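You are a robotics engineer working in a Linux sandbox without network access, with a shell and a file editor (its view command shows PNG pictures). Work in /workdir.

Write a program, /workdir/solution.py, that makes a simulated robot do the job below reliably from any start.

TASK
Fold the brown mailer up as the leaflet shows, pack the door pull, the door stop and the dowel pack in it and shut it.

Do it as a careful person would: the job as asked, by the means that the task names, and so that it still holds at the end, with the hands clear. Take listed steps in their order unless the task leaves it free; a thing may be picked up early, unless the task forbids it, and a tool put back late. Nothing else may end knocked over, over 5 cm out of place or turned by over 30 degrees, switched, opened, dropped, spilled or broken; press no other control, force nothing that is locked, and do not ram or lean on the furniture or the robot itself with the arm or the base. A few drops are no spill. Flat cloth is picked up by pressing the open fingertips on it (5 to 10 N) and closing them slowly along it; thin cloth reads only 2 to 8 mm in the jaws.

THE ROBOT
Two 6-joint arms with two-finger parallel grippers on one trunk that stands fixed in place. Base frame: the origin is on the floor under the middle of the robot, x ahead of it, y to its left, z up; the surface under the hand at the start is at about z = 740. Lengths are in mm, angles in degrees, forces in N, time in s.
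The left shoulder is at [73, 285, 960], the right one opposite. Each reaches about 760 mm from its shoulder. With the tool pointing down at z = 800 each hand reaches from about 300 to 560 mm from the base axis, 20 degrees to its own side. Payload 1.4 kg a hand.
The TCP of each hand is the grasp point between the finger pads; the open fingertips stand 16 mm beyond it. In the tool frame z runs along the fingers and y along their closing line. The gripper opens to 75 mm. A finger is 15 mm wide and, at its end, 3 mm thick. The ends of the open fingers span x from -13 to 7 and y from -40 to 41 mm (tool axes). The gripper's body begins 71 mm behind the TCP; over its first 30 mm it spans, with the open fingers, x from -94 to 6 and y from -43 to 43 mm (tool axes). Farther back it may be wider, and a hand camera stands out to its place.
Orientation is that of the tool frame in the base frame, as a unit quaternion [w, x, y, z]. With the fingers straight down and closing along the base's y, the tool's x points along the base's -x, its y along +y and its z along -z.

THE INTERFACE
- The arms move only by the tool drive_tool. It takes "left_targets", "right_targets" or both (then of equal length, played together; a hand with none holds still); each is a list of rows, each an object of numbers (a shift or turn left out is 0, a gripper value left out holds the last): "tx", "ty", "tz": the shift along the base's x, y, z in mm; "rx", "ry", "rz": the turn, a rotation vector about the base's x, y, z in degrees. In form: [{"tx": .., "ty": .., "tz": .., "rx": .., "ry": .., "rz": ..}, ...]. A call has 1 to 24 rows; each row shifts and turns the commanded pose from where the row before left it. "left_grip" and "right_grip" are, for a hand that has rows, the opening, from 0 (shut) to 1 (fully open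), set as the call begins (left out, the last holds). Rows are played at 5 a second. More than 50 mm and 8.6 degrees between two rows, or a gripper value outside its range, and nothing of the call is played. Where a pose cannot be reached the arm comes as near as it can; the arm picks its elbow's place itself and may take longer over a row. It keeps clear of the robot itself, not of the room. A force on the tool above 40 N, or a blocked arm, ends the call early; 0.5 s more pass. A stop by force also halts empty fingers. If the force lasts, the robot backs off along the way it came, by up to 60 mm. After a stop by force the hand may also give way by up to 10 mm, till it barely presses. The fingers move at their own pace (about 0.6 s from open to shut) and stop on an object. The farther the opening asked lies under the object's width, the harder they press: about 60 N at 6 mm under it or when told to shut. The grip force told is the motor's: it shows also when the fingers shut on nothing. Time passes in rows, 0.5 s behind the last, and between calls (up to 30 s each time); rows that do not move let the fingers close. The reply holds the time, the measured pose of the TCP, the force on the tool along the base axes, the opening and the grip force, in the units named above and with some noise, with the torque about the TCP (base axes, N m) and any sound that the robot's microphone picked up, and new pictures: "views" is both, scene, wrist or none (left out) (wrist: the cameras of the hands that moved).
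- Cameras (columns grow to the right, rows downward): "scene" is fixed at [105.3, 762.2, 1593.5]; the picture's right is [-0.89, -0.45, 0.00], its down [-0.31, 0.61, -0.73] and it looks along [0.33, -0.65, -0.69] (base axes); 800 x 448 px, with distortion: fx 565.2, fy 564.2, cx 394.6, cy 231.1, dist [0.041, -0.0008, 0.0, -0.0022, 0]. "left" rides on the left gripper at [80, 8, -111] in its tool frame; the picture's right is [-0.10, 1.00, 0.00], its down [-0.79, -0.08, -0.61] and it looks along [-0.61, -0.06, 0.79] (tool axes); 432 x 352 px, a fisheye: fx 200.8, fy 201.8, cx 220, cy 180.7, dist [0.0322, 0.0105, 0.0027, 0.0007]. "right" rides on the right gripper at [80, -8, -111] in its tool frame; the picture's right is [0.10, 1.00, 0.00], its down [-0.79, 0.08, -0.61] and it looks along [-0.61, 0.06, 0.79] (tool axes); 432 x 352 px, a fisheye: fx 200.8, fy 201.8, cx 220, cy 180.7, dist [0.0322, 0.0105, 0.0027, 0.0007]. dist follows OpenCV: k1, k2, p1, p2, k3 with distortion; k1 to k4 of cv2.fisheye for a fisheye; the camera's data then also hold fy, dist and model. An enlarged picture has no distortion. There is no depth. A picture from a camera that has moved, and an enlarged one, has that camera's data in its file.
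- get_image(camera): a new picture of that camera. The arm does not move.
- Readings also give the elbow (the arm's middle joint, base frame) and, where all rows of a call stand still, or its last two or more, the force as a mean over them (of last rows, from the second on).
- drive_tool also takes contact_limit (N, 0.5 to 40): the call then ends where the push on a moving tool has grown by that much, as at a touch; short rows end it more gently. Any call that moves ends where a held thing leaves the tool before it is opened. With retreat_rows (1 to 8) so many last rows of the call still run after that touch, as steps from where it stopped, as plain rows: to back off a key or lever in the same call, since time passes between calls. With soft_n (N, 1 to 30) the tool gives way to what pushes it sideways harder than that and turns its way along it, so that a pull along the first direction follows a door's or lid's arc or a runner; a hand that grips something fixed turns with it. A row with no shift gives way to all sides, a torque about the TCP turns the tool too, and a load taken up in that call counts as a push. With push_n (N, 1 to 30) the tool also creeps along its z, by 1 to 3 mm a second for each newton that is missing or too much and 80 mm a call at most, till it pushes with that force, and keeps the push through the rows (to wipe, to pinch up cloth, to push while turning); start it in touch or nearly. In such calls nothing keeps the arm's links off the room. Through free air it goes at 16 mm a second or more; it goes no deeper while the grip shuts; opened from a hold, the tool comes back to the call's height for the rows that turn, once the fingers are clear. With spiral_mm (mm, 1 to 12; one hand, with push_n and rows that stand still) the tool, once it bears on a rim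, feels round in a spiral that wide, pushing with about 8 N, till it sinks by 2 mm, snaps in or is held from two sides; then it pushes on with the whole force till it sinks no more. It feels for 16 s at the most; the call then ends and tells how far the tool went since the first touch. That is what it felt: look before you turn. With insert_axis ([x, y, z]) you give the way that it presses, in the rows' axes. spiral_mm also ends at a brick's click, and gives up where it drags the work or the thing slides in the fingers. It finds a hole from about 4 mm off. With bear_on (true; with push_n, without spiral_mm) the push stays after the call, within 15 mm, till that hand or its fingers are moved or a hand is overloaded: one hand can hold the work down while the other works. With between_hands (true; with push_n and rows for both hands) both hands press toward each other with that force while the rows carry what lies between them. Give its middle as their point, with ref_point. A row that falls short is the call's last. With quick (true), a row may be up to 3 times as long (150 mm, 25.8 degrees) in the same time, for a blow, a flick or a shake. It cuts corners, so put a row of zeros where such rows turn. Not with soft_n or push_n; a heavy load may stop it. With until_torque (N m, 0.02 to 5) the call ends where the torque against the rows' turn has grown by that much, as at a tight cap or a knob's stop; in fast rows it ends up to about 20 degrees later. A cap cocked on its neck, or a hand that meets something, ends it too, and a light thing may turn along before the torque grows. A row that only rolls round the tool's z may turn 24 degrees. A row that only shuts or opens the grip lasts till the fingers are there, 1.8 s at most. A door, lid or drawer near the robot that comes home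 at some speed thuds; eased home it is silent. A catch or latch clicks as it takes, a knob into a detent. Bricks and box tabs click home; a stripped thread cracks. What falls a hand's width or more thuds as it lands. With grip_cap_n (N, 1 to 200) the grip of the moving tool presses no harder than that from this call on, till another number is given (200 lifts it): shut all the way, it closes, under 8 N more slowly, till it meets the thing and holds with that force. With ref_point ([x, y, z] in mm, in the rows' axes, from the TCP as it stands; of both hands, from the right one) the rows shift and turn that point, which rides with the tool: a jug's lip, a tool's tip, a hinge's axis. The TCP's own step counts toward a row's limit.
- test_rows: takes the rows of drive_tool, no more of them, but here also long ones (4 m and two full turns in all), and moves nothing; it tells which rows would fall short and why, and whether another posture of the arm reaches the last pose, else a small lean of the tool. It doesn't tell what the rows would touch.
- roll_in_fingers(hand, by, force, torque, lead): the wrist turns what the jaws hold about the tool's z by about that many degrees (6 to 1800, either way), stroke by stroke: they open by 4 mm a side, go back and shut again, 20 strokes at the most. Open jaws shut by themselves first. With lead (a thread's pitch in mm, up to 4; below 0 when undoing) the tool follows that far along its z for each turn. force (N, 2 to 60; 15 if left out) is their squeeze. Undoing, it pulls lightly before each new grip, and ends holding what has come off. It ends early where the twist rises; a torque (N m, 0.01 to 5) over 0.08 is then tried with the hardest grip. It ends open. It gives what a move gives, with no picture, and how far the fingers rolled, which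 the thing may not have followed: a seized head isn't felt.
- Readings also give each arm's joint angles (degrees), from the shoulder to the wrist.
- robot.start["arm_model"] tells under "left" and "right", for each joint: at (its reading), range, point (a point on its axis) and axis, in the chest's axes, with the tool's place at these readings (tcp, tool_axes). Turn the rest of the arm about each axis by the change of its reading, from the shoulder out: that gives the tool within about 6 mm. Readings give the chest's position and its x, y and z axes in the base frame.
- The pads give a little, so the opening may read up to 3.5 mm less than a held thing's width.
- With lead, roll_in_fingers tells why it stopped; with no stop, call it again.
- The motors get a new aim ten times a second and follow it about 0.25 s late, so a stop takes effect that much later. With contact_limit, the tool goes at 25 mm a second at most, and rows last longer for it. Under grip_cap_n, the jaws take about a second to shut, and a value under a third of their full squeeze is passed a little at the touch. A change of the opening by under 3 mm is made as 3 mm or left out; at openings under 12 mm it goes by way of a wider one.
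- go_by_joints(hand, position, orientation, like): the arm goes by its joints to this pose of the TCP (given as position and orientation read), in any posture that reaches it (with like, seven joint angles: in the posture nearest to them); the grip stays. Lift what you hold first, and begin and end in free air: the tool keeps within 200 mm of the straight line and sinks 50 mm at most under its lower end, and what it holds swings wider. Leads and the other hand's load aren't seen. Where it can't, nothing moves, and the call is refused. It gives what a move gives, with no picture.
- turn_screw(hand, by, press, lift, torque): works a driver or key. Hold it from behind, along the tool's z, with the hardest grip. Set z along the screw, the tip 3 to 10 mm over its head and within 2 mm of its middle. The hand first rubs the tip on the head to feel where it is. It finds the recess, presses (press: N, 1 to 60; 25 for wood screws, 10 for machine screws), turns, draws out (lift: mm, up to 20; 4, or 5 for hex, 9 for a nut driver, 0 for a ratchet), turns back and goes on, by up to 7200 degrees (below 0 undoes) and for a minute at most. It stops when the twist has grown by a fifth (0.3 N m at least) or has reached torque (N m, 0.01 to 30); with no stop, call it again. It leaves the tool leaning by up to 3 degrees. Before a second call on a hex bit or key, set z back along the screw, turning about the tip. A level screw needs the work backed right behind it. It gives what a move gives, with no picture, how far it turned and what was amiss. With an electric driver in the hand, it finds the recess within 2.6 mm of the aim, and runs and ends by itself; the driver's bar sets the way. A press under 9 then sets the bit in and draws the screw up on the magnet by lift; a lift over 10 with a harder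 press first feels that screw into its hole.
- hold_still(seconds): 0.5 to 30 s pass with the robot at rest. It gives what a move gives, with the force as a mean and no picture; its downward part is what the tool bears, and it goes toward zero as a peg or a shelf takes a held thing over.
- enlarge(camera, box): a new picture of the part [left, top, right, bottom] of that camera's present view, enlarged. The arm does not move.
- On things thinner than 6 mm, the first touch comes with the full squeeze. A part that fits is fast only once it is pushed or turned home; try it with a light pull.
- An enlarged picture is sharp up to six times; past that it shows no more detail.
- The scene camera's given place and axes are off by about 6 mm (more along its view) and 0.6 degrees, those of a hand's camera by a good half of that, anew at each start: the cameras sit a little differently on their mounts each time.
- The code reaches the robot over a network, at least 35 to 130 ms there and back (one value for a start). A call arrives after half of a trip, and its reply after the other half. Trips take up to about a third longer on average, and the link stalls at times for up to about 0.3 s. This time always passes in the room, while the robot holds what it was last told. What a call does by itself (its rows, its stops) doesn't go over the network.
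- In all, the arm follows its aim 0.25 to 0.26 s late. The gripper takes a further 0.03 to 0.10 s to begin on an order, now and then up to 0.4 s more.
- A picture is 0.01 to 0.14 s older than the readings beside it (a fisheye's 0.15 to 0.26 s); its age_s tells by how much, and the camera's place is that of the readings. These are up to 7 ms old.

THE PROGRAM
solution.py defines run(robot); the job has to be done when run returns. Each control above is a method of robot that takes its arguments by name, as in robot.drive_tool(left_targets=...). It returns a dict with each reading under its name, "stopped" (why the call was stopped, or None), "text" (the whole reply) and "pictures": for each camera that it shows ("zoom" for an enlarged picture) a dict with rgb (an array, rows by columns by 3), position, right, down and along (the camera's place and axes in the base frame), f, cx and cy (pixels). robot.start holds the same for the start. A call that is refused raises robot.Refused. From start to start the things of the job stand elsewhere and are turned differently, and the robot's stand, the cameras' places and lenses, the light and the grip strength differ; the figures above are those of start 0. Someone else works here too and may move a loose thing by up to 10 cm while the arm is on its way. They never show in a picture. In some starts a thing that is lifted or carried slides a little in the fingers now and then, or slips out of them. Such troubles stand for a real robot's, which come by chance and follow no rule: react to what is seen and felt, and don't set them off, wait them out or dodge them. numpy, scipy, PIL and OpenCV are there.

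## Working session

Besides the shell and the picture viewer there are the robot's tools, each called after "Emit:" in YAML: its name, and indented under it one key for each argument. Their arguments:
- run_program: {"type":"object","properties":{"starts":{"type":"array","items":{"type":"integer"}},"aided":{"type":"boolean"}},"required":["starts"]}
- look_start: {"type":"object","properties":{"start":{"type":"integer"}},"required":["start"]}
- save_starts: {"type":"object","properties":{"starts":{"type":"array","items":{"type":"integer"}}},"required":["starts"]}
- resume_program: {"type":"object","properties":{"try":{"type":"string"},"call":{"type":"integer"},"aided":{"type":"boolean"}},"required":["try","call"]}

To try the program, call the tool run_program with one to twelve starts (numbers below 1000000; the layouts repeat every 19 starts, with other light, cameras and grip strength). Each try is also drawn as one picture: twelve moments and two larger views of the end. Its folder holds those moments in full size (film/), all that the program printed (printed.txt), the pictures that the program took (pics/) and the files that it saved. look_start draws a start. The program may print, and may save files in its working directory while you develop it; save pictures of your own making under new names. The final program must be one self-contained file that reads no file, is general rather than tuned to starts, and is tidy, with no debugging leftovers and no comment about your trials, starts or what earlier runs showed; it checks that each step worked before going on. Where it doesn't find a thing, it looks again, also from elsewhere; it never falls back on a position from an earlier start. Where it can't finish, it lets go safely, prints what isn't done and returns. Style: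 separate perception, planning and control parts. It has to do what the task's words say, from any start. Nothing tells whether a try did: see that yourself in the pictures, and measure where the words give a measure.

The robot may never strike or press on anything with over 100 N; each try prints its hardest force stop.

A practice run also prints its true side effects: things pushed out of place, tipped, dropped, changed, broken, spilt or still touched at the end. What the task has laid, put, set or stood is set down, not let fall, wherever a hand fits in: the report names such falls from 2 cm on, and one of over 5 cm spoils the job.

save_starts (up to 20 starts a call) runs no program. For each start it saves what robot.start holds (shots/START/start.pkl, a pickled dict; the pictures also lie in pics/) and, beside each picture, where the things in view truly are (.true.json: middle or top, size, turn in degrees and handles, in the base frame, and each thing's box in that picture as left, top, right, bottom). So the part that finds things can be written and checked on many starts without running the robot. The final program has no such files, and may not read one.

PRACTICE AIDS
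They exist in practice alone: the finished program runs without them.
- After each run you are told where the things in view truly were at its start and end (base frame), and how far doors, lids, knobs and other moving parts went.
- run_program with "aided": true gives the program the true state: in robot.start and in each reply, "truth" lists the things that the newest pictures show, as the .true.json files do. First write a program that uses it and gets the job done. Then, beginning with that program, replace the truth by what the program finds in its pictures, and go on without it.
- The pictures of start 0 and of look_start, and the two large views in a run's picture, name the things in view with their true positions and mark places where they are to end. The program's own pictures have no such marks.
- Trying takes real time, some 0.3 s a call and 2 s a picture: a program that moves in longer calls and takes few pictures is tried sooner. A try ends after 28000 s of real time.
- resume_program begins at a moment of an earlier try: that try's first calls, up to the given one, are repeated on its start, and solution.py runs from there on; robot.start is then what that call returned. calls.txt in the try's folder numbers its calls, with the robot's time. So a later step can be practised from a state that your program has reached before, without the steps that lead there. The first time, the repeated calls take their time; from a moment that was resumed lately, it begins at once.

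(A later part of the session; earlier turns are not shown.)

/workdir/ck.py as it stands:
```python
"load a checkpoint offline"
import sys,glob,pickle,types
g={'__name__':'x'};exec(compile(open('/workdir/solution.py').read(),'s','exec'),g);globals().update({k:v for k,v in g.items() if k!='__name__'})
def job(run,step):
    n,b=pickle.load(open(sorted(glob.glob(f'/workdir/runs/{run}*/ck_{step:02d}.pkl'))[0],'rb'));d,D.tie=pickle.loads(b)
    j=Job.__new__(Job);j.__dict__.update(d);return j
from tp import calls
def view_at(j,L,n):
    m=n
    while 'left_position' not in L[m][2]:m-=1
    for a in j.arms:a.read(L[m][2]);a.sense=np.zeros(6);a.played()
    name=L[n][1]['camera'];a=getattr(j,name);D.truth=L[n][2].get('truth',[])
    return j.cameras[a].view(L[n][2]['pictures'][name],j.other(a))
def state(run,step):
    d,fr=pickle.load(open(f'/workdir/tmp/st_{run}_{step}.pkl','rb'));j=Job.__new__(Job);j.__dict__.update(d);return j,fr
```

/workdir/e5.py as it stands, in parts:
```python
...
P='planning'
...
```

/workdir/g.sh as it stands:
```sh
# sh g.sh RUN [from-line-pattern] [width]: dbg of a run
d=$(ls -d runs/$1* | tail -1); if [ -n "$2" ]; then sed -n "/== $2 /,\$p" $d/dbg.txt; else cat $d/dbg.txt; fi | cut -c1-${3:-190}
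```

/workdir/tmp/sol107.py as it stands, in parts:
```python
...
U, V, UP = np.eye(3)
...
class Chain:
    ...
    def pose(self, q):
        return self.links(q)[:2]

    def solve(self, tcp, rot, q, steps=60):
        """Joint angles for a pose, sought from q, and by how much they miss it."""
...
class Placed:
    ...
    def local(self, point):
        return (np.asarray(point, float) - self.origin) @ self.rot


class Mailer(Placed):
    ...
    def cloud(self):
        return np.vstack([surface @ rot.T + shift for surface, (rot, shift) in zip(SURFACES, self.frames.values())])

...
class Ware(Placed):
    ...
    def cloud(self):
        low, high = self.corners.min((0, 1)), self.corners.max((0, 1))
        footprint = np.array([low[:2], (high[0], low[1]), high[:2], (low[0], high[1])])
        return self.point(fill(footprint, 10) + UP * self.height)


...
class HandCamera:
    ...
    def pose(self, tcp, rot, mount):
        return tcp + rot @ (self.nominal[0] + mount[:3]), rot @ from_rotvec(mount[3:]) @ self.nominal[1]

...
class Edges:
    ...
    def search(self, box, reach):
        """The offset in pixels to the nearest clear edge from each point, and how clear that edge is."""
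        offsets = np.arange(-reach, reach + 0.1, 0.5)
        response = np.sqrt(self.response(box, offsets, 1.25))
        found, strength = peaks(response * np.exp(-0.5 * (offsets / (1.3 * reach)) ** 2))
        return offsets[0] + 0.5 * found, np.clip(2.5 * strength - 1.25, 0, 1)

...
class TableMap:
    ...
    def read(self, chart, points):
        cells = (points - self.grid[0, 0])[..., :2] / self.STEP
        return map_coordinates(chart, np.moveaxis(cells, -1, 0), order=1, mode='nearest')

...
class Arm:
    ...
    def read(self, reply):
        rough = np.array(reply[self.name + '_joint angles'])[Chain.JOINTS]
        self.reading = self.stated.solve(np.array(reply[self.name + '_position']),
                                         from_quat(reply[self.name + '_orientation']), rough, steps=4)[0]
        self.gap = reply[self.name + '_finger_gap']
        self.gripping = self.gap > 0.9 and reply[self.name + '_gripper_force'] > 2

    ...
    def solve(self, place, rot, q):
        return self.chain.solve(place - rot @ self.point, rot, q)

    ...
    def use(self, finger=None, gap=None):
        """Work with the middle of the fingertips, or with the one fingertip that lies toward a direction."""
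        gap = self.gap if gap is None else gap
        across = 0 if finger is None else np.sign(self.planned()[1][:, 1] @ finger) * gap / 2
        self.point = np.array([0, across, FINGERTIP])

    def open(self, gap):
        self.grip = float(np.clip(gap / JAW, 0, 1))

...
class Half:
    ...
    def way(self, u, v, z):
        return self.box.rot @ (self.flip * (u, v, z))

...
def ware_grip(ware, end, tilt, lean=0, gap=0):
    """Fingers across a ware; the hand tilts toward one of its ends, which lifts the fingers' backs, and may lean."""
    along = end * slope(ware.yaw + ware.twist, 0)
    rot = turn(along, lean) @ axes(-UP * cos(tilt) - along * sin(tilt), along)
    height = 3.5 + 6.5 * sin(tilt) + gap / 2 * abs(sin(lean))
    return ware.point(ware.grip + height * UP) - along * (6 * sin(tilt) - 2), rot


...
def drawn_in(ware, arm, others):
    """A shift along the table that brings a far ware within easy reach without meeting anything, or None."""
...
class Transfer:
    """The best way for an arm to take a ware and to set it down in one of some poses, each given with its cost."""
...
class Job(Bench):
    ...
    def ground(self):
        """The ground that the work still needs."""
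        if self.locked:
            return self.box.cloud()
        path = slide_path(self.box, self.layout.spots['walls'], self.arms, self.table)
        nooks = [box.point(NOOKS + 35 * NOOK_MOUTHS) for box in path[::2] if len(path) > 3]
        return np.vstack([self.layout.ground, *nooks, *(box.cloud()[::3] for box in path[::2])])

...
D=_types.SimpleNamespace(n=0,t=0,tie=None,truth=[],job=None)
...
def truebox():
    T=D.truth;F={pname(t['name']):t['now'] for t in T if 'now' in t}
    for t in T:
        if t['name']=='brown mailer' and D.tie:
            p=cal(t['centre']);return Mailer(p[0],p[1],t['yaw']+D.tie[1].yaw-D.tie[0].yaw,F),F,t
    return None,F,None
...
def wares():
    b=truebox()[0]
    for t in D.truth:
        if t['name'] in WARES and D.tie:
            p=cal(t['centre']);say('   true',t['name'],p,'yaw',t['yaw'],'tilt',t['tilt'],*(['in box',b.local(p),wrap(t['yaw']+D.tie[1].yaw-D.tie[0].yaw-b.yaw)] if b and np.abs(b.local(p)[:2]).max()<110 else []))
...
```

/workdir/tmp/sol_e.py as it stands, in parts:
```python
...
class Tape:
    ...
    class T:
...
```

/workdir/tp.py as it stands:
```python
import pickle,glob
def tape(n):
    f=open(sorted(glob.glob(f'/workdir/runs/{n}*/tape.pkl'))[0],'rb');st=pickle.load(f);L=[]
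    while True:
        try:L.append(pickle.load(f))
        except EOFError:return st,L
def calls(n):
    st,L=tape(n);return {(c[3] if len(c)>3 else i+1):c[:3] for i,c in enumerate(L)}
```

```bash
cd /workdir && sh g.sh 107_start36 2 200 | head -24; cat > u2.py <<'EOF'
from ck import *
j,fr=state('107_start36',4);P=fr['park'];w=P['ware'];a=P['arm'];o=P['others']
print(w.origin,w.yaw,w.lie,np.linalg.norm(w.origin-a.base))
t=Transfer(a,w,[(0,w)],cKDTree(o));print(t.__dict__)
print(drawn_in(w,a,o))
print(fr['transfer']['way'].__dict__)
print(sorted(c for c,g in P['goals'])[:10])
print(j.box.origin,j.box.yaw,{k:(x.origin,x.yaw) for k,x in j.wares.items()})
import matplotlib;matplotlib.use('Agg');import matplotlib.pyplot as plt
g=j.ground();plt.figure(figsize=(9,6));plt.plot(-g[:,1],g[:,0],'.',c='0.8',ms=2);plt.plot(-o[:,1],o[:,0],'b.',ms=1);c=w.cloud();plt.plot(-c[:,1],c[:,0],'r.',ms=2);plt.axis('equal');plt.savefig('tmp/m.png',dpi=90)
EOF
python3 u2.py
```

```text
[70] == 2 move the door pull out of the way  t=143 cpu=7
[72] ware door pull 472 261 -48 lie 0 d [ 7.1 -0.4] 0.6
[72] transfer left door pull cost 25 end -1 tilt 10 lean 0 put 0 to 341 431 -95
[74] hover:
[74] ware door pull 473 262 -48 lie 0 d [ 7.9 -1.4] 1.1
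[83] == 3 move the door stop out of the way  t=175 cpu=10
[87] ware door stop 308 -301 137 lie 0 d [ 1.5 -1.6] 0.8
[87] transfer right door stop cost 9 end 1 tilt 10 lean 0 put 0 to 302 -440 -90
[89] hover:
[89] ware door stop 307 -301 137 lie 0 d [ 1.  -2.2] 0.6
[100] == 4 move the dowel pack out of the way  t=214 cpu=13
[102] ware dowel pack 663 -338 134 lie 0 d [4.  4.4] -0.8
[102] transfer right dowel pack cost 161 end 1 tilt 18 lean -7 put 0 to 477 -494 35
[102] SETBACK the dowel pack cannot be reached ['clear_away:2228', 'park:2259', 'new:2978', 'transfer:2292']
[102]  l tip [-565.   -71.1  225.4] err [-4.1  0.1  5.4] [0.9 0.7 0.2] gap 21.1
[102]  r tip [296.3 115.4 113.8] err [ 1.5 -0.   0.9] [ 0.1 -0.3  0. ] gap 75.0
[103]  TRUE 430 -66 -78.7 tilt 0 
[103]    true door pull [345.7 422.5 748. ] yaw -94.0 tilt 0
[103]    true door stop [ 298.3 -439.3  748. ] yaw -90.0 tilt 0
[103]    true dowel pack [ 657.5 -337.9  748. ] yaw 138.0 tilt 0
[108] ware dowel pack 663 -337 135 lie 0 d [3.1 4.3] -0.8
[108] transfer right dowel pack cost 158 end 1 tilt 18 lean -7 put 0 to 477 -494 35
[108] SETBACK the dowel pack cannot be reached ['clear_away:2228', 'park:2259', 'new:2978', 'transfer:2292']
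[108]  l tip [-565.3  -70.6  226.2] err [-4.4  0.6  6.2] [1.  0.9 0.3] gap 21.1
[ 663.4 -337.7  740. ] 134.48816610626912 0 604.5550313956273
{'cost': np.float64(5.10802420456867), 'goal': <sol.Ware object at 0x7efdcc3812b0>, 'put_lean': 0, 'end': 1, 'tilt': 38, 'lean': 0, 'taking': np.float64(5.054012102284335), 'putting': np.float64(0.05401210228433495)}
[-135.3  -67.3   -0. ]
{'cost': np.float64(160.74475366615587), 'goal': <sol.Ware object at 0x7efdcb906090>, 'put_lean': 0, 'end': 1, 'tilt': 18, 'lean': -7, 'taking': np.float64(71.58234196023585), 'putting': np.float64(76.98314690067399)}
[np.float64(10.43984946473103), np.float64(11.148161604795394), np.float64(11.89475365943253), np.float64(12.146918992223727), np.float64(12.17926480524604), np.float64(12.17926480524604), np.float64(12.17926480524604), np.float64(12.17926480524604), np.float64(12.17926480524604), np.float64(12.884127424297299)]
[429.9 -66.  740. ] -78.67924242567612 {'dowel pack': (array([ 663.4, -337.7,  740. ]), np.float64(134.48816610626912)), 'door pull': (array([341., 431., 740.]), 265), 'door stop': (array([ 302.5, -440. ,  740. ]), -90)}Traceback (most recent call last):
  File "/workdir/u2.py", line 9, in <module>
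    import matplotlib;matplotlib.use('Agg');import matplotlib.pyplot as plt
    ^^^^^^^^^^^^^^^^^
ModuleNotFoundError: No module named 'matplotlib'
```

View /workdir/tmp/m.png

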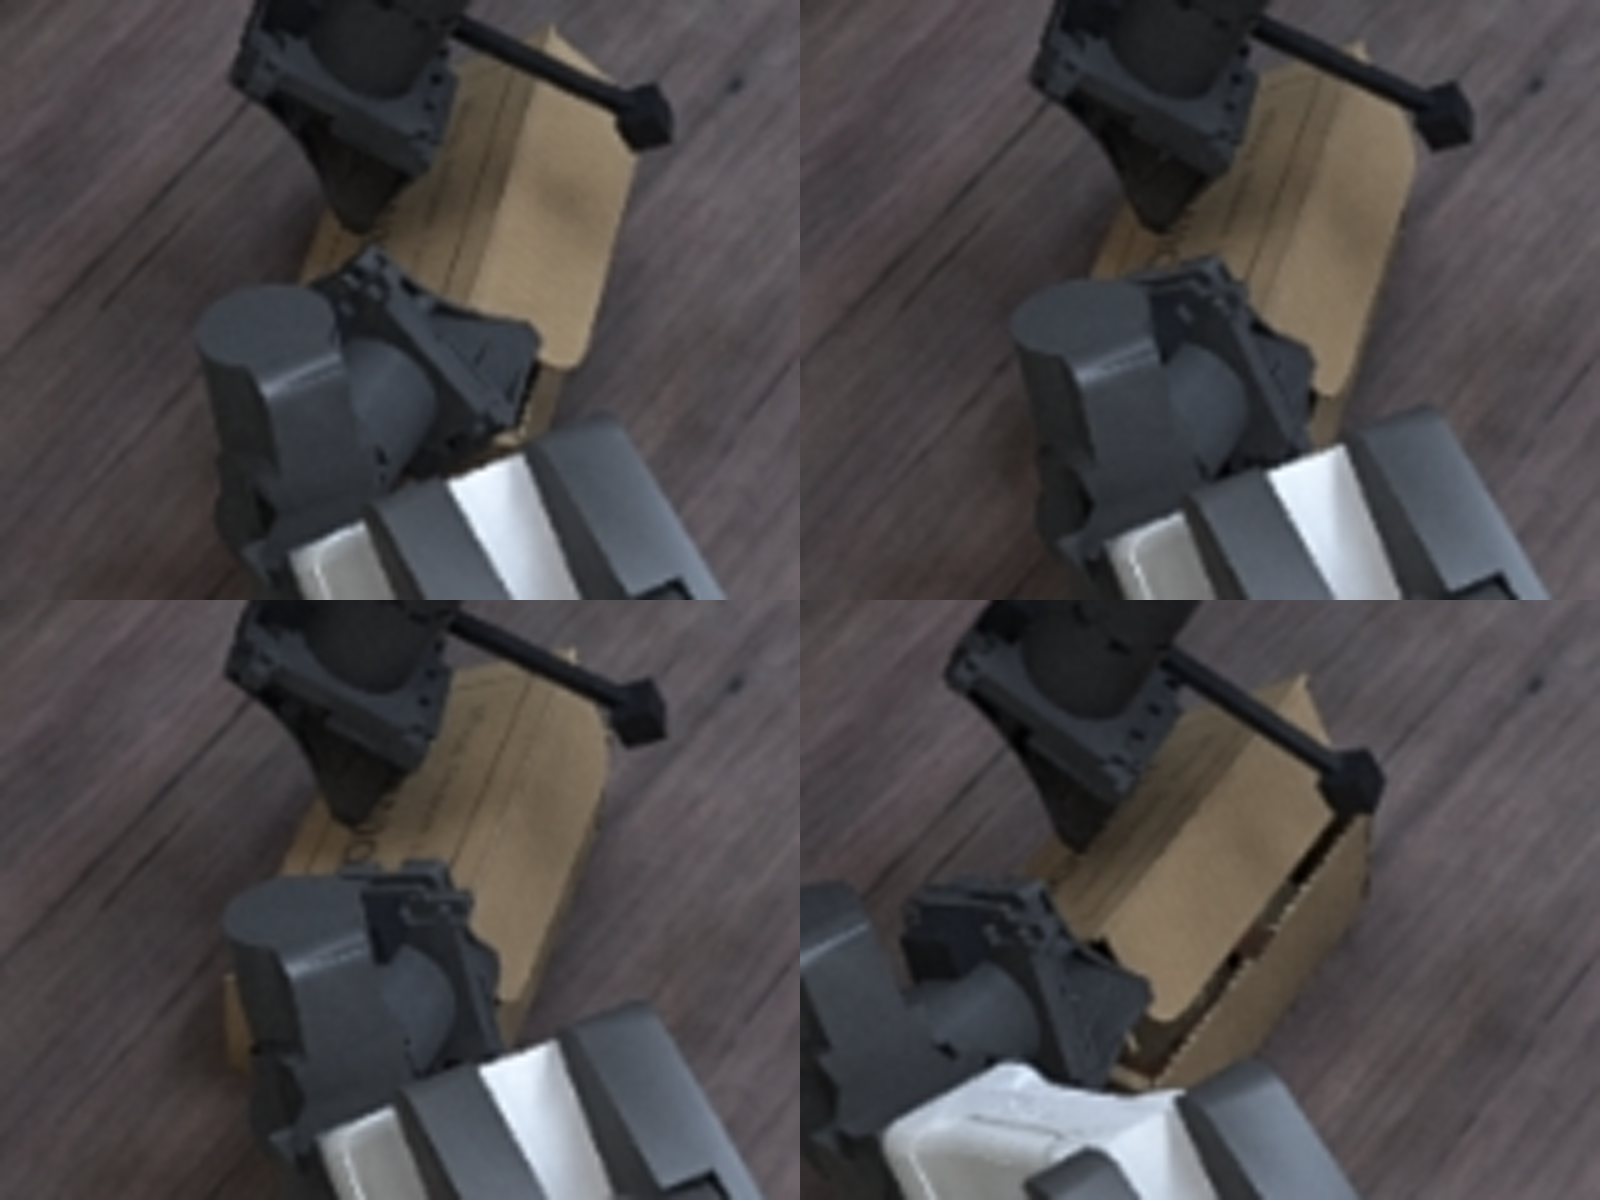

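```bash
cd /workdir && cat > u3.py <<'EOF'
from ck import *
j,fr=state('107_start37',16);T=fr['take'];w=T['ware'];a=T['arm'];way=T['way']
print(way.__dict__,w.origin,w.yaw,a.wanted)
for h in (0,15,25,35,50):
    for lean in (way.lean,0):
        p,r=ware_grip(w,way.end,way.tilt,lean);print(h,lean,a.solve(p+h*UP,r,a.wanted))
EOF
python3 u3.py; sh g.sh 107_start37 16 170 | grep -v '^\[[0-9]*\]    true' | head -24 | cut -c1-170; sh g.sh 107_start31 5 200 | grep -v '^\[[0-9]*\]    true' | head -40
```

```text
{'cost': np.float64(4.62541605355831), 'goal': <sol.Ware object at 0x7f0720f10180>, 'put_lean': 0, 'end': 1, 'tilt': 18, 'lean': 8, 'taking': np.float64(4.224049824164198), 'putting': np.float64(0.40136622939411204)} [600.3 466.5 740. ] 257.98401882442863 [-14.4  82.5  12.8  68.6 106.5  62. ]
0 8 (array([-15. ,  90.7,   2. ,  70. , 104.6,  62. ]), np.float64(4.661106178775615))
0 0 (array([-13.8,  85.4,  12.8,  67.4, 108.4,  62. ]), np.float64(14.204637106291358))
15 8 (array([-15. ,  89.1,   2. ,  71.5, 104.5,  62. ]), np.float64(3.7319069200181607))
15 0 (array([-13.8,  83.8,  12.8,  68.8, 108.4,  61.9]), np.float64(15.136246769513246))
25 8 (array([-15. ,  88. ,   2. ,  72.4, 104.5,  62. ]), np.float64(2.9611377896123483))
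25 0 (array([-13.8,  82.7,  12.8,  69.7, 108.4,  61.9]), np.float64(15.904816310103769))
35 8 (array([-15. ,  86.9,   2. ,  73.3, 104.5,  62. ]), np.float64(2.0700322220808784))
35 0 (array([-13.8,  81.6,  12.8,  70.6, 108.4,  61.9]), np.float64(16.790912897922528))
50 8 (array([-15. ,  85.2,   2. ,  74.6, 104.5,  61.9]), np.float64(0.5091025838157425))
50 0 (array([-13.8,  80. ,  12.8,  71.9, 108.4,  61.8]), np.float64(18.339481599663202))
[377] == 16 pack the door pull  t=899 cpu=67
[379] see q 0.99 445 22 -87 d [0.7 0.9] 0.2 tuck=5(-0) Lw=5(-1)
[382] ware door pull 596 464 -103 lie 0 d [ 3.2 -0.7] -0.9
[382] transfer left door pull cost 5 end 1 tilt 18 lean 8 put 0 to 424 21 93
[384] hover:
[384] ware door pull 600 467 -102 lie 0 d [ 7.  -4.2] 0.1
[390] SETBACK the left arm cannot reach there ['pack:2272', 'new:2978', 'transfer:2293', 'take:2337', 'line:1136']
[390]  l tip [-431.8  188.3    6.5] err [ -0.5   1.6 -25.1] [ 2.1 -1.5 -0.5] gap 13.4
[390]  r tip [ 479.4 -224.5  219.3] err [-1.6 -3.1 -0.7] [0.2 0.  0.1] gap 0.0
[391]  TRUE 444 23 -87.1 tilt 0 back=89 Li=90 Lo=90 Lt=89
[398] see lid/48 tuck/2 Rw/46 Lw/3 q 0.98 445 21 -87 d [1.8 0.9] 0.3 Lw=5(-1)
[401] ware door pull 593 465 -102 lie 0 d [ 4.3 -0.8] -0.3
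[401] transfer left door pull cost 5 end 1 tilt 18 lean 8 put 0 to 424 20 93
[403] hover:
[403] ware door pull 597 468 -102 lie 0 d [ 8.3 -4.1] -0.0
[409] SETBACK the left arm cannot reach there ['pack:2272', 'new:2978', 'transfer:2293', 'take:2337', 'line:1136']
[409]  l tip [-435.9  184.5    6.4] err [ -2.   -0.4 -25.3] [ 2.4 -0.8  0.2] gap 13.3
[409]  r tip [ 478.3 -224.5  219.1] err [-1.4 -3.  -0.9] [ 0.3  0.1 -0. ] gap 0.0
[410]  TRUE 444 23 -87.1 tilt 0 back=89 Li=90 Lo=90 Lt=89
[417] see lid/49 tuck/3 Rw/44 Lw/3 q 0.99 445 21 -87 d [1.8 0.9] 0.3 Lw=5(-1)
[420] ware door pull 590 465 -102 lie 0 d [ 3.5 -0.9] -1.2
[420] transfer left door pull cost 5 end 1 tilt 18 lean 8 put 0 to 424 20 93
[422] hover:
[422] ware door pull 593 466 -102 lie 0 d [ 5.1 -3.5] -1.0
[105] == 5 slide the mailer into reach  t=225 cpu=13
[107] see q 0.98 344 -146 -79 d [-0.7  1. ] 0.0 
[111] see q 0.95 344 -147 -79 d [-0.4  0.4] -0.0 
[125] see q 0.99 408 -35 -130 d [-2.8  1.9] 0.4 
[125] == 6 lift the front wall  t=263 cpu=14
[127] see front/45 q 0.96 406 -35 -130 d [-1.9  0.4] 0.3 
[141] see front/31 q 1.00 423 -30 -131 d [-3.1  2.2] 0.1 front=28(30)
[141] == 7 lift the back wall  t=298 cpu=15
[143] see front/154 back/467 q 0.98 422 -31 -131 d [-1.2  1.3] 0.1 front=30(30)
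[156] see back/181 base+back/48 q 0.99 424 -29 -132 d [-4.2  1.6] -0.2 front=28(30) back=4(2)
[156] SETBACK the back wall did not stay lifted ['lift_wall:2461']
[156]  l tip [-247.3 -468.1  221.5] err [ 4.6 -3.7  1.5] [-1.  -0.3  0.2] gap 0.0
[156]  r tip [ 19.4  45.  203.6] err [-17.8   6.   -0.5] [ 1.   4.1 -0. ] gap 75.0
[157]  TRUE 420 -31 -132.1 tilt 2 back=2 front=30
[162] see front/25 Rfe/15 Lfe/4 back/154 base+back/111 q 0.98 425 -28 -132 d [-5.3  2.2] -0.3 front=27(30) back=4(2) Rfe=4(-0)
[164] see front/138 Rfe/36 Lfe/2 back/425 base+back/288 q 0.98 422 -30 -132 d [-2.4  1.4] -0.3 front=28(30)
[178] see back/168 base+back/74 q 0.99 422 -19 -136 d [-3.3  2.1] 0.3 base=4 front=27(30) back=5(3)
[178] SETBACK the back wall did not stay lifted ['lift_wall:2461']
[178]  l tip [-211.7 -474.6  222. ] err [ 5.4 -3.8  2. ] [-0.9 -0.3  0.2] gap 0.0
[178]  r tip [ 26.6  54.2 202.9] err [-13.8   4.6  -1.1] [0.7 3.4 0.1] gap 75.0
[179]  TRUE 418 -20 -136.1 tilt 3 back=3 front=30
[184] see front/27 Rfe/8 Lfe/6 back/163 base+back/88 q 0.99 422 -18 -136 d [-4.2  1.8] 0.3 front=28(30) back=4(3)
[186] see front/139 Rfe/42 Lfe/6 back/444 base+back/273 q 0.99 419 -20 -136 d [-0.6  1. ] 0.2 front=28(30)
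[197] see back/165 base+back/72 q 0.99 422 -12 -137 d [-4.5  2. ] -0.3 base=5 front=27(30) back=5(3)
[197] SETBACK the back wall did not stay lifted ['lift_wall:2461']
[197]  l tip [-194.1 -475.2  222.5] err [ 5.6 -3.8  2.5] [-0.9 -0.2  0. ] gap 0.0
[197]  r tip [ 28.1  51.2 203. ] err [-14.4   3.9  -1. ] [0.8 3.3 0.1] gap 75.0
[198]  TRUE 417 -14 -137.1 tilt 3 back=3 front=30
[203] see front/31 Rfe/12 Lfe/6 back/169 base+back/78 q 0.99 422 -12 -137 d [-4.1  1.9] -0.3 base=5 front=26(30) back=5(3)
[205] see front/144 Rfe/36 Lfe/5 back/448 base+back/245 q 0.97 419 -14 -137 d [-1.4  1.4] -0.3 base=4 front=27(30) back=4(3)
[219] see back/184 base+back/69 q 0.99 423 -13 -137 d [-3.8  2.1] 0.0 base=4 front=26(30)
[219] SETBACK the back wall did not stay lifted ['lift_wall:2461']
[219]  l tip [-196.6 -475.1  222.8] err [ 5.8 -4.   2.8] [-0.9 -0.2  0. ] gap 0.0
[219]  r tip [ 27.9  45.1 203. ] err [-11.9   3.   -1.1] [0.6 3.3 0.1] gap 74.8
[220]  TRUE 418 -14 -137.1 tilt 2 back=2 front=30
[223] END t=488
```

```bash
cd /workdir && cat > u4.py <<'EOF'
"lift_wall telemetry: python3 u4.py RUN..."
import sys,re,glob,numpy as np
from ck import *
for d in sys.argv[1:]:
    L=calls(d);j=job(d,7);txt=open(glob.glob(f'runs/{d}*')[0]+'/dbg.txt').read()
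    lo=int(re.search(r'\[(\d+)\] == 7',txt).group(1));m=re.search(r'\[(\d+)\] == 8',txt);hi=int(m.group(1)) if m else max(L)
    a=j.right;T=None
    for n in range(lo,hi):
        name,k,r=L[n]
        if isinstance(r,str):continue
        if r.get('pictures'):
            D.truth=r.get('truth',[]);b,F,t=truebox()
            if b:T=b;bk=F.get('back')
        if name=='drive_tool' and k.get('grip_cap_n')==14:
            print(d,'true box',round(T.x),round(T.y),round(T.yaw))
            for m in range(n-4,n+3):
                r=L[m][2];a.read(r);a.use();p,R=a.pose(a.reading);g=a.gap/2*R[:,1]*np.sign(R[:,1]@T.rot[:,1]) 
                if m==n+1:g=a.gap/2*R[:,1]*np.sign(R[:,1]@UP)
                print('  ',m,'outer',T.local(p+g),'inner',T.local(p-g),'gap',a.gap,'gf',r['right_gripper_force'],'F',np.array(r['right_wrist_force'])@T.rot)
            for m in range(n+3,n+12):
                if m in L and not isinstance(L[m][2],str) and L[m][2].get('pictures'):
                    D.truth=L[m][2].get('truth',[]);b,F,t=truebox();print('   -> back',F.get('back'),'moved',b and T.local(b.origin));break
EOF
python3 u4.py 107_start31 107_start26 107_start37
```

```text
107_start31 true box 420 -31 -131
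   146 outer [119.9 141.1  11.4] inner [119.6  67.1  22.5] gap 74.8 gf 0.1 F [-1.7  0.6 -1. ]
   147 outer [123.3 141.   -2.3] inner [122.7  67.3   9.2] gap 74.6 gf 0.0 F [ 0.1 -1.2  5.6]
   148 outer [120.7 133.6  -0.5] inner [120.7  59.4  10.4] gap 75.0 gf 1.1 F [-2.1  5.2  2. ]
   149 outer [123.1 138.2  -5.8] inner [124.1  63.9  -3.1] gap 74.4 gf 0.0 F [-1.5 -2.6 22.8]
   150 outer [122.9 135.8  -5.8] inner [124.1  66.7  -3.2] gap 69.2 gf 11.9 F [-0.2 -1.5 22.7]
   151 outer [120.3  88.   42.1] inner [121.6  62.4   1. ] gap 48.5 gf 0.0 F [ 1.6  2.2 19.4]
   152 outer [120.4  88.   42.2] inner [121.7  62.4   1. ] gap 48.5 gf 0.0 F [ 2.   2.8 19.8]
   -> back 2.4 moved [0. 0. 0.]
107_start31 true box 420 -31 -132
   168 outer [117.2 138.4   9.4] inner [117.1  64.3  21.1] gap 75.0 gf 0.0 F [ 0.   0.3 -1.2]
   169 outer [116.9 137.8  -0.1] inner [116.8  63.7  11.7] gap 75.0 gf 0.1 F [-0.5  0.5  5.5]
   170 outer [116.5 126.7   1.8] inner [116.2  52.8  14.5] gap 75.0 gf 0.1 F [-1.8  4.6  3.9]
   171 outer [119.3 131.3  -3.8] inner [120.9  57.   -1.9] gap 74.4 gf 0.2 F [ 0.7 -5.8 22.7]
   172 outer [118.9 124.2  -5.6] inner [120.1  68.6  -3.4] gap 55.6 gf 15.0 F [ 0.1 -1.9 22.5]
   173 outer [117.3  86.1  42.7] inner [117.   62.    0.7] gap 48.4 gf 0.0 F [ 1.2  6.  20. ]
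   174 outer [117.3  86.   42.8] inner [116.9  62.1   0.7] gap 48.4 gf 0.0 F [ 1.1  5.7 19.7]
   -> back 2.6 moved [-7.1 -8.6  0. ]
107_start31 true box 418 -20 -136
   187 outer [119.  140.5   8.7] inner [119.2  66.4  20.7] gap 75.0 gf 0.0 F [-0.6 -0.3  0.5]
   188 outer [119.2 140.2  -0. ] inner [119.4  66.2  11.9] gap 74.9 gf 0.0 F [ 0.1 -0.1  4.4]
   189 outer [118.5 126.6   1.9] inner [119.   52.7  14.8] gap 75.0 gf 0.0 F [-2.3  3.2  2.9]
   190 outer [121.  129.1  -5.7] inner [122.9  54.6  -2.9] gap 74.6 gf 0.1 F [ 0.5 -4.7 21.2]
   191 outer [120.9 127.   -5.7] inner [122.7  57.8  -3.2] gap 69.3 gf 11.1 F [-1.2 -1.8 24. ]
   192 outer [119.5  81.1  44.5] inner [119.8  54.4   0.9] gap 51.1 gf 0.1 F [ 2.6  1.7 20.4]
   193 outer [119.5  81.1  44.5] inner [119.8  54.4   0.9] gap 51.1 gf 0.0 F [ 3.3  1.3 20.2]
   -> back 2.9 moved [-3.6 -4.9  0. ]
107_start31 true box 417 -14 -137
   209 outer [120.4 138.4   9.9] inner [119.9  64.4  22.1] gap 75.0 gf 0.0 F [-3.3  0.7 -1.3]
   210 outer [120.  138.7  -2.4] inner [119.2  64.8   9.9] gap 74.9 gf 0.1 F [-0.1 -0.6  7.1]
   211 outer [117.9 131.4  -0.5] inner [117.8  57.4  11.7] gap 75.0 gf 0.0 F [-0.7  4.1  3. ]
   212 outer [120.3 136.4  -6. ] inner [121.4  61.7  -3.4] gap 74.8 gf 0.0 F [ 1.8 -3.  22.8]
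   213 outer [120.2 135.   -5.9] inner [121.3  63.2  -3.5] gap 71.8 gf 11.5 F [ 2.1 -1.5 24.1]
   214 outer [118.5  85.6  41.7] inner [118.3  60.7   0.9] gap 47.8 gf 0.0 F [ 2.4  1.4 19.9]
   215 outer [118.6  85.5  41.7] inner [118.3  60.6   0.9] gap 47.8 gf 0.1 F [ 1.2  1.3 19.3]
   -> back 2.3 moved [-0.7  0.7  0. ]
107_start26 true box 383 -66 -137
   138 outer [118.2 139.4  10.3] inner [118.9  65.7  22.2] gap 74.6 gf 0.1 F [ 0.3 -0.1 -0.8]
   139 outer [120.1 137.4  -2.1] inner [120.5  63.8  10.2] gap 74.6 gf 0.1 F [-0.8  0.   7.8]
   140 outer [119.1 128.8  -1.7] inner [120.   55.   11.2] gap 74.9 gf 1.6 F [-2.   4.   2.6]
   141 outer [119.3 132.   -2.8] inner [121.6  58.2  -0. ] gap 73.9 gf 0.0 F [ 0.2 -5.5 25.8]
   142 outer [119.4 132.   -2.7] inner [121.6  58.9  -0. ] gap 73.2 gf 11.5 F [-1.2 -3.6 26.5]
   143 outer [120.9  91.4  58.5] inner [123.1  58.1   1.6] gap 66.0 gf 12.7 F [ 0.8  3.  21.6]
   144 outer [121.   91.4  58.5] inner [123.2  58.1   1.6] gap 66.0 gf 13.0 F [ 0.2  3.1 21.6]
   -> back 20.9 moved [-2.6 -4.4  0. ]
107_start37 true box 430 -62 -134
   155 outer [121.4 139.3  10.1] inner [120.8  65.7  22. ] gap 74.6 gf 0.1 F [ 1.9 -0.5 -1. ]
   156 outer [122.  138.2  -2.3] inner [121.1  64.7   9.6] gap 74.5 gf 0.1 F [-1.4  0.9  6.6]
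   157 outer [120.4 129.9  -0.8] inner [120.2  55.9  10.9] gap 74.9 gf 0.9 F [-1.3  6.2  3.8]
   158 outer [121.5 134.3  -4.1] inner [122.6  60.   -1.4] gap 74.3 gf 0.0 F [-0.9 -2.  25.3]
   159 outer [121.5 133.7  -4. ] inner [122.6  60.7  -1.4] gap 73.1 gf 9.8 F [-0.6  0.5 25.7]
   160 outer [121.   82.6  41.5] inner [121.5  57.3   1. ] gap 47.8 gf 0.0 F [ 1.9  2.  18.6]
   161 outer [121.   82.6  41.6] inner [121.5  57.3   1. ] gap 47.8 gf 0.0 F [ 1.7  2.4 18.9]
   -> back 2.3 moved [0.7 0.7 0. ]
107_start37 true box 430 -63 -134
   177 outer [121.1 138.6   9.5] inner [120.4  64.8  21.4] gap 74.8 gf 0.0 F [-1.3  0.9 -1.3]
   178 outer [122.  137.7  -2.1] inner [121.3  63.9   9.8] gap 74.7 gf 0.0 F [-0.6 -0.2  7.2]
   179 outer [120.6 130.7  -0.9] inner [120.4  56.6  10.6] gap 75.0 gf 0.7 F [-0.6  4.3  4.4]
   180 outer [121.7 135.1  -4.1] inner [122.8  60.6  -1.4] gap 74.5 gf 0.0 F [-0.4 -2.6 26.9]
   181 outer [121.8 134.1  -4.1] inner [122.8  61.8  -1.4] gap 72.3 gf 12.2 F [ 0.2 -1.2 26.3]
   182 outer [120.5  93.7  57.3] inner [120.9  60.9   0.4] gap 65.7 gf 12.9 F [ 2.8  4.3 22.6]
   183 outer [120.5  93.7  57.3] inner [120.9  60.9   0.4] gap 65.7 gf 13.2 F [ 3.2  3.1 21.8]
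   -> back 21.4 moved [-0.7 -0.7  0. ]
```

```bash
cd /workdir; for d in runs/09[0-9]_* runs/08[0-9]_* runs/10[0-2]_*; do if [ -f $d/ck_07.pkl ] && [ -f $d/ck_08.pkl ]; then echo $d | cut -d/ -f2; fi; done | tr '\n' ' '
```

```text
091_start19 091_start25 091_start28 091_start29 091_start30 091_start32 091_start35 099_start20 099_start22 099_start23 099_start24 099_start27 099_start33 087_start0 087_start10 087_start13 088_start19 088_start25 088_start29 088_start30 088_start32 
```

```bash
cd /workdir && cat > u5.py <<'EOF'
"lift_wall outcomes over many runs"
import sys,re,glob,numpy as np
from ck import *
for d in sys.argv[1:]:
  try:
    L=calls(d);j=job(d,7);txt=open(glob.glob(f'runs/{d}*')[0]+'/dbg.txt').read()
    lo=int(re.search(r'\[(\d+)\] == 7',txt).group(1));m=re.search(r'\[(\d+)\] == 8',txt);hi=int(m.group(1)) if m else max(L)
    a=j.right;T=None
    for n in range(lo,hi):
        name,k,r=L[n]
        if isinstance(r,str):continue
        if r.get('pictures'):
            D.truth=r.get('truth',[]);b,F,t=truebox()
            if b:T=b
        if name=='drive_tool' and k.get('grip_cap_n')==14:
            s=d[:3]+d[9:]
            for m in range(n-3,n+2):
                r=L[m][2];a.read(r);a.use();p,R=a.pose(a.reading);g=a.gap/2*R[:,1]*np.sign(R[:,1]@T.rot[:,1]) 
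                if m==n+1:g=a.gap/2*R[:,1]*np.sign(R[:,1]@UP)
                o,i=T.local(p+g),T.local(p-g);F=np.array(r['right_wrist_force'])@T.rot
                s+=f' | {o[1]:.0f},{o[2]:.1f}' +(f' i{i[2]:.1f} u{o[0]:.0f}' if m==n else '')+(f' gap {a.gap:.1f} gf {r["right_gripper_force"]:.0f}' if m>=n else '')+(f' Fz{F[2]:.0f}' if m==n else '')
            print(s,'OK' if a.gap>58 else 'SLIP')
  except Exception as e:print(d,e)
EOF
python3 u5.py 091_start19 091_start25 091_start28 091_start29 091_start30 091_start32 091_start35 099_start20 099_start22 099_start23 099_start24 099_start27 099_start33 107_start26 107_start31 107_start34 107_start37 107_start38
```

```text
09119 | 138,-1.1 | 135,0.1 | 139,-4.1 | 137,-4.1 i-1.6 u124 gap 69.4 gf 12 Fz25 | 90,43.4 gap 48.6 gf 0 SLIP
09119 | 135,-1.4 | 132,-0.1 | 136,-4.3 | 135,-4.1 i-1.7 u126 gap 71.0 gf 11 Fz26 | 95,58.4 gap 65.8 gf 13 OK
09125 | 135,-2.6 | 131,-1.7 | 136,-4.4 | 135,-4.1 i-1.7 u124 gap 71.3 gf 11 Fz26 | 87,41.2 gap 48.7 gf 0 SLIP
09125 | 141,-2.4 | 136,-1.6 | 140,-4.4 | 137,-4.3 i-1.9 u124 gap 66.7 gf 12 Fz26 | 98,56.4 gap 65.7 gf 14 OK
09128 | 140,-0.1 | 133,0.8 | 138,-1.6 | 137,-1.5 i0.8 u122 gap 71.6 gf 12 Fz26 | 97,58.3 gap 66.0 gf 17 OK
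09129 | 140,-1.1 | 134,-0.0 | 139,-3.7 | 138,-3.7 i-1.2 u118 gap 72.1 gf 12 Fz24 | 97,56.5 gap 66.0 gf 13 OK
09130 | 136,-0.6 | 134,0.5 | 139,-3.4 | 136,-3.4 i-1.2 u121 gap 68.4 gf 11 Fz26 | 95,56.2 gap 66.0 gf 14 OK
09132 | 137,-3.0 | 130,-2.2 | 134,-4.6 | 133,-4.6 i-1.9 u118 gap 72.0 gf 12 Fz25 | 85,42.9 gap 49.0 gf 0 SLIP
09132 | 139,-0.9 | 120,-2.0 | 124,-4.7 | 124,-4.6 i-2.1 u119 gap 72.6 gf 14 Fz24 | 83,58.2 gap 66.8 gf 13 OK
09135 | 141,1.8 | 136,2.6 | 142,-0.7 | 139,-0.7 i1.2 u121 gap 69.9 gf 9 Fz26 | 98,58.6 gap 65.9 gf 11 OK
09920 | 139,-2.6 | 131,-2.2 | 136,-3.6 | 134,-3.5 i-0.8 u122 gap 71.8 gf 13 Fz26 | 95,57.8 gap 65.9 gf 15 OK
09922 | 136,-1.7 | 130,-0.8 | 133,-3.5 | 133,-3.5 i-0.9 u120 gap 72.2 gf 14 Fz26 | 83,43.9 gap 49.5 gf 0 SLIP
09922 | 135,-1.7 | 130,-0.6 | 134,-3.3 | 134,-3.2 i-0.8 u119 gap 72.2 gf 12 Fz27 | 92,58.8 gap 66.1 gf 9 OK
09923 | 136,-2.1 | 132,-1.1 | 137,-4.4 | 134,-4.2 i-1.4 u121 gap 69.5 gf 11 Fz25 | 94,57.9 gap 65.9 gf 16 OK
09924 | 137,-1.9 | 130,-0.7 | 134,-4.3 | 133,-4.4 i-1.7 u121 gap 72.2 gf 13 Fz25 | 85,43.0 gap 49.6 gf 0 SLIP
09924 | 137,-2.0 | 134,-0.8 | 138,-4.5 | 136,-4.5 i-1.8 u123 gap 69.8 gf 12 Fz25 | 97,57.2 gap 65.8 gf 15 OK
09927 | 138,-1.9 | 133,-0.4 | 138,-5.4 | 135,-5.5 i-2.9 u122 gap 69.6 gf 11 Fz24 | 96,57.1 gap 65.9 gf 17 OK
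09933 | 137,5.7 | 133,7.2 | 138,2.3 | 136,2.4 i4.8 u125 gap 69.7 gf 10 Fz27 | 96,64.1 gap 65.8 gf 12 OK
10726 | 137,-2.1 | 129,-1.7 | 132,-2.8 | 132,-2.7 i-0.0 u119 gap 73.2 gf 12 Fz26 | 91,58.5 gap 66.0 gf 13 OK
10731 | 141,-2.3 | 134,-0.5 | 138,-5.8 | 136,-5.8 i-3.2 u123 gap 69.2 gf 12 Fz23 | 88,42.1 gap 48.5 gf 0 SLIP
10731 | 138,-0.1 | 127,1.8 | 131,-3.8 | 124,-5.6 i-3.4 u119 gap 55.6 gf 15 Fz22 | 86,42.7 gap 48.4 gf 0 SLIP
10731 | 140,-0.0 | 127,1.9 | 129,-5.7 | 127,-5.7 i-3.2 u121 gap 69.3 gf 11 Fz24 | 81,44.5 gap 51.1 gf 0 SLIP
10731 | 139,-2.4 | 131,-0.5 | 136,-6.0 | 135,-5.9 i-3.5 u120 gap 71.8 gf 12 Fz24 | 86,41.7 gap 47.8 gf 0 SLIP
10734 | 137,-1.9 | 131,-0.8 | 135,-4.5 | 135,-4.4 i-2.2 u119 gap 71.8 gf 12 Fz24 | 95,57.0 gap 66.2 gf 16 OK
10737 | 138,-2.3 | 130,-0.8 | 134,-4.1 | 134,-4.0 i-1.4 u121 gap 73.1 gf 10 Fz26 | 83,41.5 gap 47.8 gf 0 SLIP
10737 | 138,-2.1 | 131,-0.9 | 135,-4.1 | 134,-4.1 i-1.4 u122 gap 72.3 gf 12 Fz26 | 94,57.3 gap 65.7 gf 13 OK
10738 | 141,1.0 | 126,-0.1 | 130,-4.4 | 129,-4.5 i-2.1 u123 gap 71.9 gf 13 Fz25 | 80,44.1 gap 49.9 gf 0 SLIP
10738 | 139,-1.4 | 132,-0.1 | 136,-4.3 | 134,-4.3 i-1.9 u124 gap 70.5 gf 14 Fz25 | 95,58.3 gap 65.8 gf 10 OK
```

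```bash
cd /workdir && sh g.sh 107_start38 9 230 | grep -v '^\[[0-9]*\]    true' | sed -n '1,8p;24,50p'
```

```text
[211] == 9 fold the front wall up  t=484 cpu=33
[215] see back/347 Lbe/2 Rbe/29 q 0.94 411 -31 -134 d [-1.6  0.2] -0.5 front=26(28) back=88(86) Rbe=-12(-13)
[225] see front/87 q 0.48 0.96 426 -41 -144 d [ 1.5 -3.4] -0.0 front=54(56) back=82(82) Rbe=-13(-13)
[225] SETBACK the front wall did not stay up ['fold_front_wall:2559']
[225]  l tip [  25.6 -119.8  221.7] err [-0.4 -1.3 -2. ] [-0.4 -0.1  0.5] gap 0.0
[225]  r tip [392.  246.3 221.5] err [-1.1  0.2  1.5] [0.4 0.5 0.7] gap 0.0
[226]  TRUE 429 -43 -144.3 tilt 0 back=82 front=56 Rbe=-13
[232] see front/54 back/285 lid/219 tuck/36 Rfe/24 Rbe/17 Rw/58 Lfe/3 Lbe/6 Lw/14 q 0.97 432 -42 -144 d [-2.7  1.2] 0.0 front=55(56) back=84(82) Rbe=-13(-13) Lbe=-8(-13)
[312] see Lbe/20 q 0.93 424 -0 -74 d [-3.2 -3.1] -1.1 front=87(86) back=74(74) Rfe=94(89) Rbe=91(90) Lbe=-14
[322] see Lbe/19 back/52 q 0.91 425 1 -74 d [-3.6 -1.6] -1.1 front=86(86) back=73(72) Rfe=94(89) Rbe=92(90) Lbe=81
[322] == 13 fold the left front ear in  t=813 cpu=67
[328] see Lfe/13 q 0.93 440 -21 -92 d [-2.2 -3. ] -0.8 front=86(87) back=72(73) Rfe=94(89) Rbe=92(90) Lbe=81(80)
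[336] see Lfe/12 back/21 q 0.94 442 -22 -93 d [-2.2 -2.3] -0.3 front=86(87) back=71(73) Rfe=93(89) Rbe=92(90) Lfe=91(90) Lbe=81(80)
[336] == 14 roll the left side wall over and click it home  t=851 cpu=70
[343] see Lbe/12 q 0.92 437 -18 -91 d [-2.7 -2.5] -1.1 front=87(87) back=73(73) Rfe=93(89) Rbe=93(90) Lfe=91(90) Lbe=81
[369] see Lo/53 q 0.91 440 -21 -92 d [ 0.1 -3. ] -1.0 front=83(84) back=85(83) lid=-4(-0) Rfe=93(89) Rbe=93 Lfe=90(90) Lbe=25(81) Lo=48(51) Lt=84(34) Li=100(70)
[369] SETBACK the side wall did not stay over ['fold_side:2657']
[369]  l tip [-92.1 -62.2 214.2] err [ 1.8 -0.3  0.6] [ 0.1 -0.5  0.5] gap 44.1
[369]  r tip [ 456.3 -171.1  223.3] err [-0.2  1.2  3.3] [ 0.3 -0.2 -0.3] gap 39.7
[370]  TRUE 444 -21 -91.3 tilt 0 back=83 front=84 Lbe=81 Lfe=90 Li=70 Lo=51 Lt=34 Rfe=89
[375] see front/39 back/32 lid/1 tuck/3 Rfe/11 Rbe/10 Rw/3 Lfe/5 Lbe/6 Lo/87 Lt/24 Li/20 Lw/10 q 0.89 440 -20 -92 d [-1.  -3.6] -0.9 front=83(84) back=85(83) lid=-44(-0) Rfe=92(89) Rbe=95 Lfe=90(90) Lbe=9(81) Lo=50(51) Lt=35(34) L
[379] see front/73 back/253 lid/104 tuck/29 Rfe/46 Rbe/39 Rw/2 Lfe/5 Lbe/0 Lo/96 Lt/29 Li/33 Lw/31 q 0.95 442 -21 -92 d [ 0.6 -1.5] -0.8 front=83(84) back=83(83) tuck=6 Rfe=88(89) Rbe=90(90) Rw=7(0) Lfe=90(90) Lbe=65 Lo=48 Lt=41 L
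[387] see Lbe/3 q 0.92 440 -20 -92 d [-1.5 -2.1] -0.8 front=85(86) back=83(82) tuck=6(0) Rfe=88(89) Rbe=91(90) Rw=7 Lfe=90(90) Lbe=65 Lo=49 Lt=40 Li=65(70)
[389] see Lbe/5 q 0.96 441 -21 -92 d [-0.9 -1.8] -0.9 front=86(86) back=81(82) tuck=6(0) Rfe=89(89) Rbe=91(90) Rw=6 Lfe=90(90) Lbe=14 Lo=49 Lt=42 Li=64(70)
[391] see Lbe/6 q 0.93 441 -21 -92 d [-0.8 -1.9] -1.0 front=85(86) back=80(82) tuck=6 Rfe=93(89) Rbe=92(90) Rw=5(0) Lfe=93(90) Lbe=16 Lo=49 Lt=41(34) Li=64(70)
[396] STOP stopped in row 4 (left hand): the arm was blocked; the commanded pose is now the measured one []
[396] SETBACK a move was cut short ['fold_side:2654', 'roll_side:2666', 'right_back_wall:2643', 'new:2978', 'go:1242', 'play:1259']
[396]  l tip [-96.3  51.6  81.7] err [0. 0. 0.] [0. 0. 0.] gap 2.9
[396]  r tip [ 55.  -66.1  51.4] err [0. 0. 0.] [0. 0. 0.] gap 2.6
[397]  TRUE 444 -25 -93.3 tilt 0 front=87 Lbe=123 Lfe=90 Li=72 Lo=71 Lt=36 Lw=82 lid=14 Rbe=90 Rfe=89
[409] see front/43 back/52 lid/35 tuck/2 Rfe/10 Rbe/11 Rw/6 Lfe/4 Lbe/10 Lo/76 Lt/9 Li/18 Lw/28 q 0.93 441 -23 -93 d [-2.9 -3.7] -0.7 front=83(84) back=80(78) lid=1(5) tuck=6(0) Rfe=91(89) Rbe=96 Lfe=92(90) Lbe=19(81) Lo=51(51) Lt
[413] see front/73 back/277 lid/143 tuck/32 Rfe/45 Rbe/40 Rw/6 Lfe/4 Lbe/4 Lo/100 Lt/25 Li/33 Lw/42 q 0.94 442 -25 -93 d [-0.5 -2. ] -0.4 front=83(84) back=78(78) lid=4(5) tuck=9 Rfe=88(89) Rbe=94(90) Rw=8(0) Lfe=90(90) Lbe=24 Lo=
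[420] see Lbe/12 q 0.96 440 -20 -92 d [-2.1 -2.2] 0.1 front=86(86) back=77(78) lid=5 tuck=9(0) Rfe=88(89) Rbe=94(90) Rw=6(0) Lfe=89(90) Lbe=25 Lo=50 Lt=33(34) Li=74(70) Lw=46(45)
[422] see Lbe/7 q 0.95 440 -20 -92 d [-2.2 -2.1] 0.1 front=86(86) back=78(78) lid=5(5) tuck=9(0) Rfe=89(89) Rbe=94(90) Lfe=89(90) Lbe=19 Lo=50 Lt=32 Li=72(70) Lw=46(45)
[424] see Lbe/6 q 0.94 440 -20 -92 d [-2.2 -2.3] -0.1 front=86(86) back=78(78) lid=4 tuck=10 Rfe=89(89) Rbe=94(90) Lfe=93(90) Lbe=20 Lo=50 Lt=33(34) Li=72(70) Lw=46(45)
```

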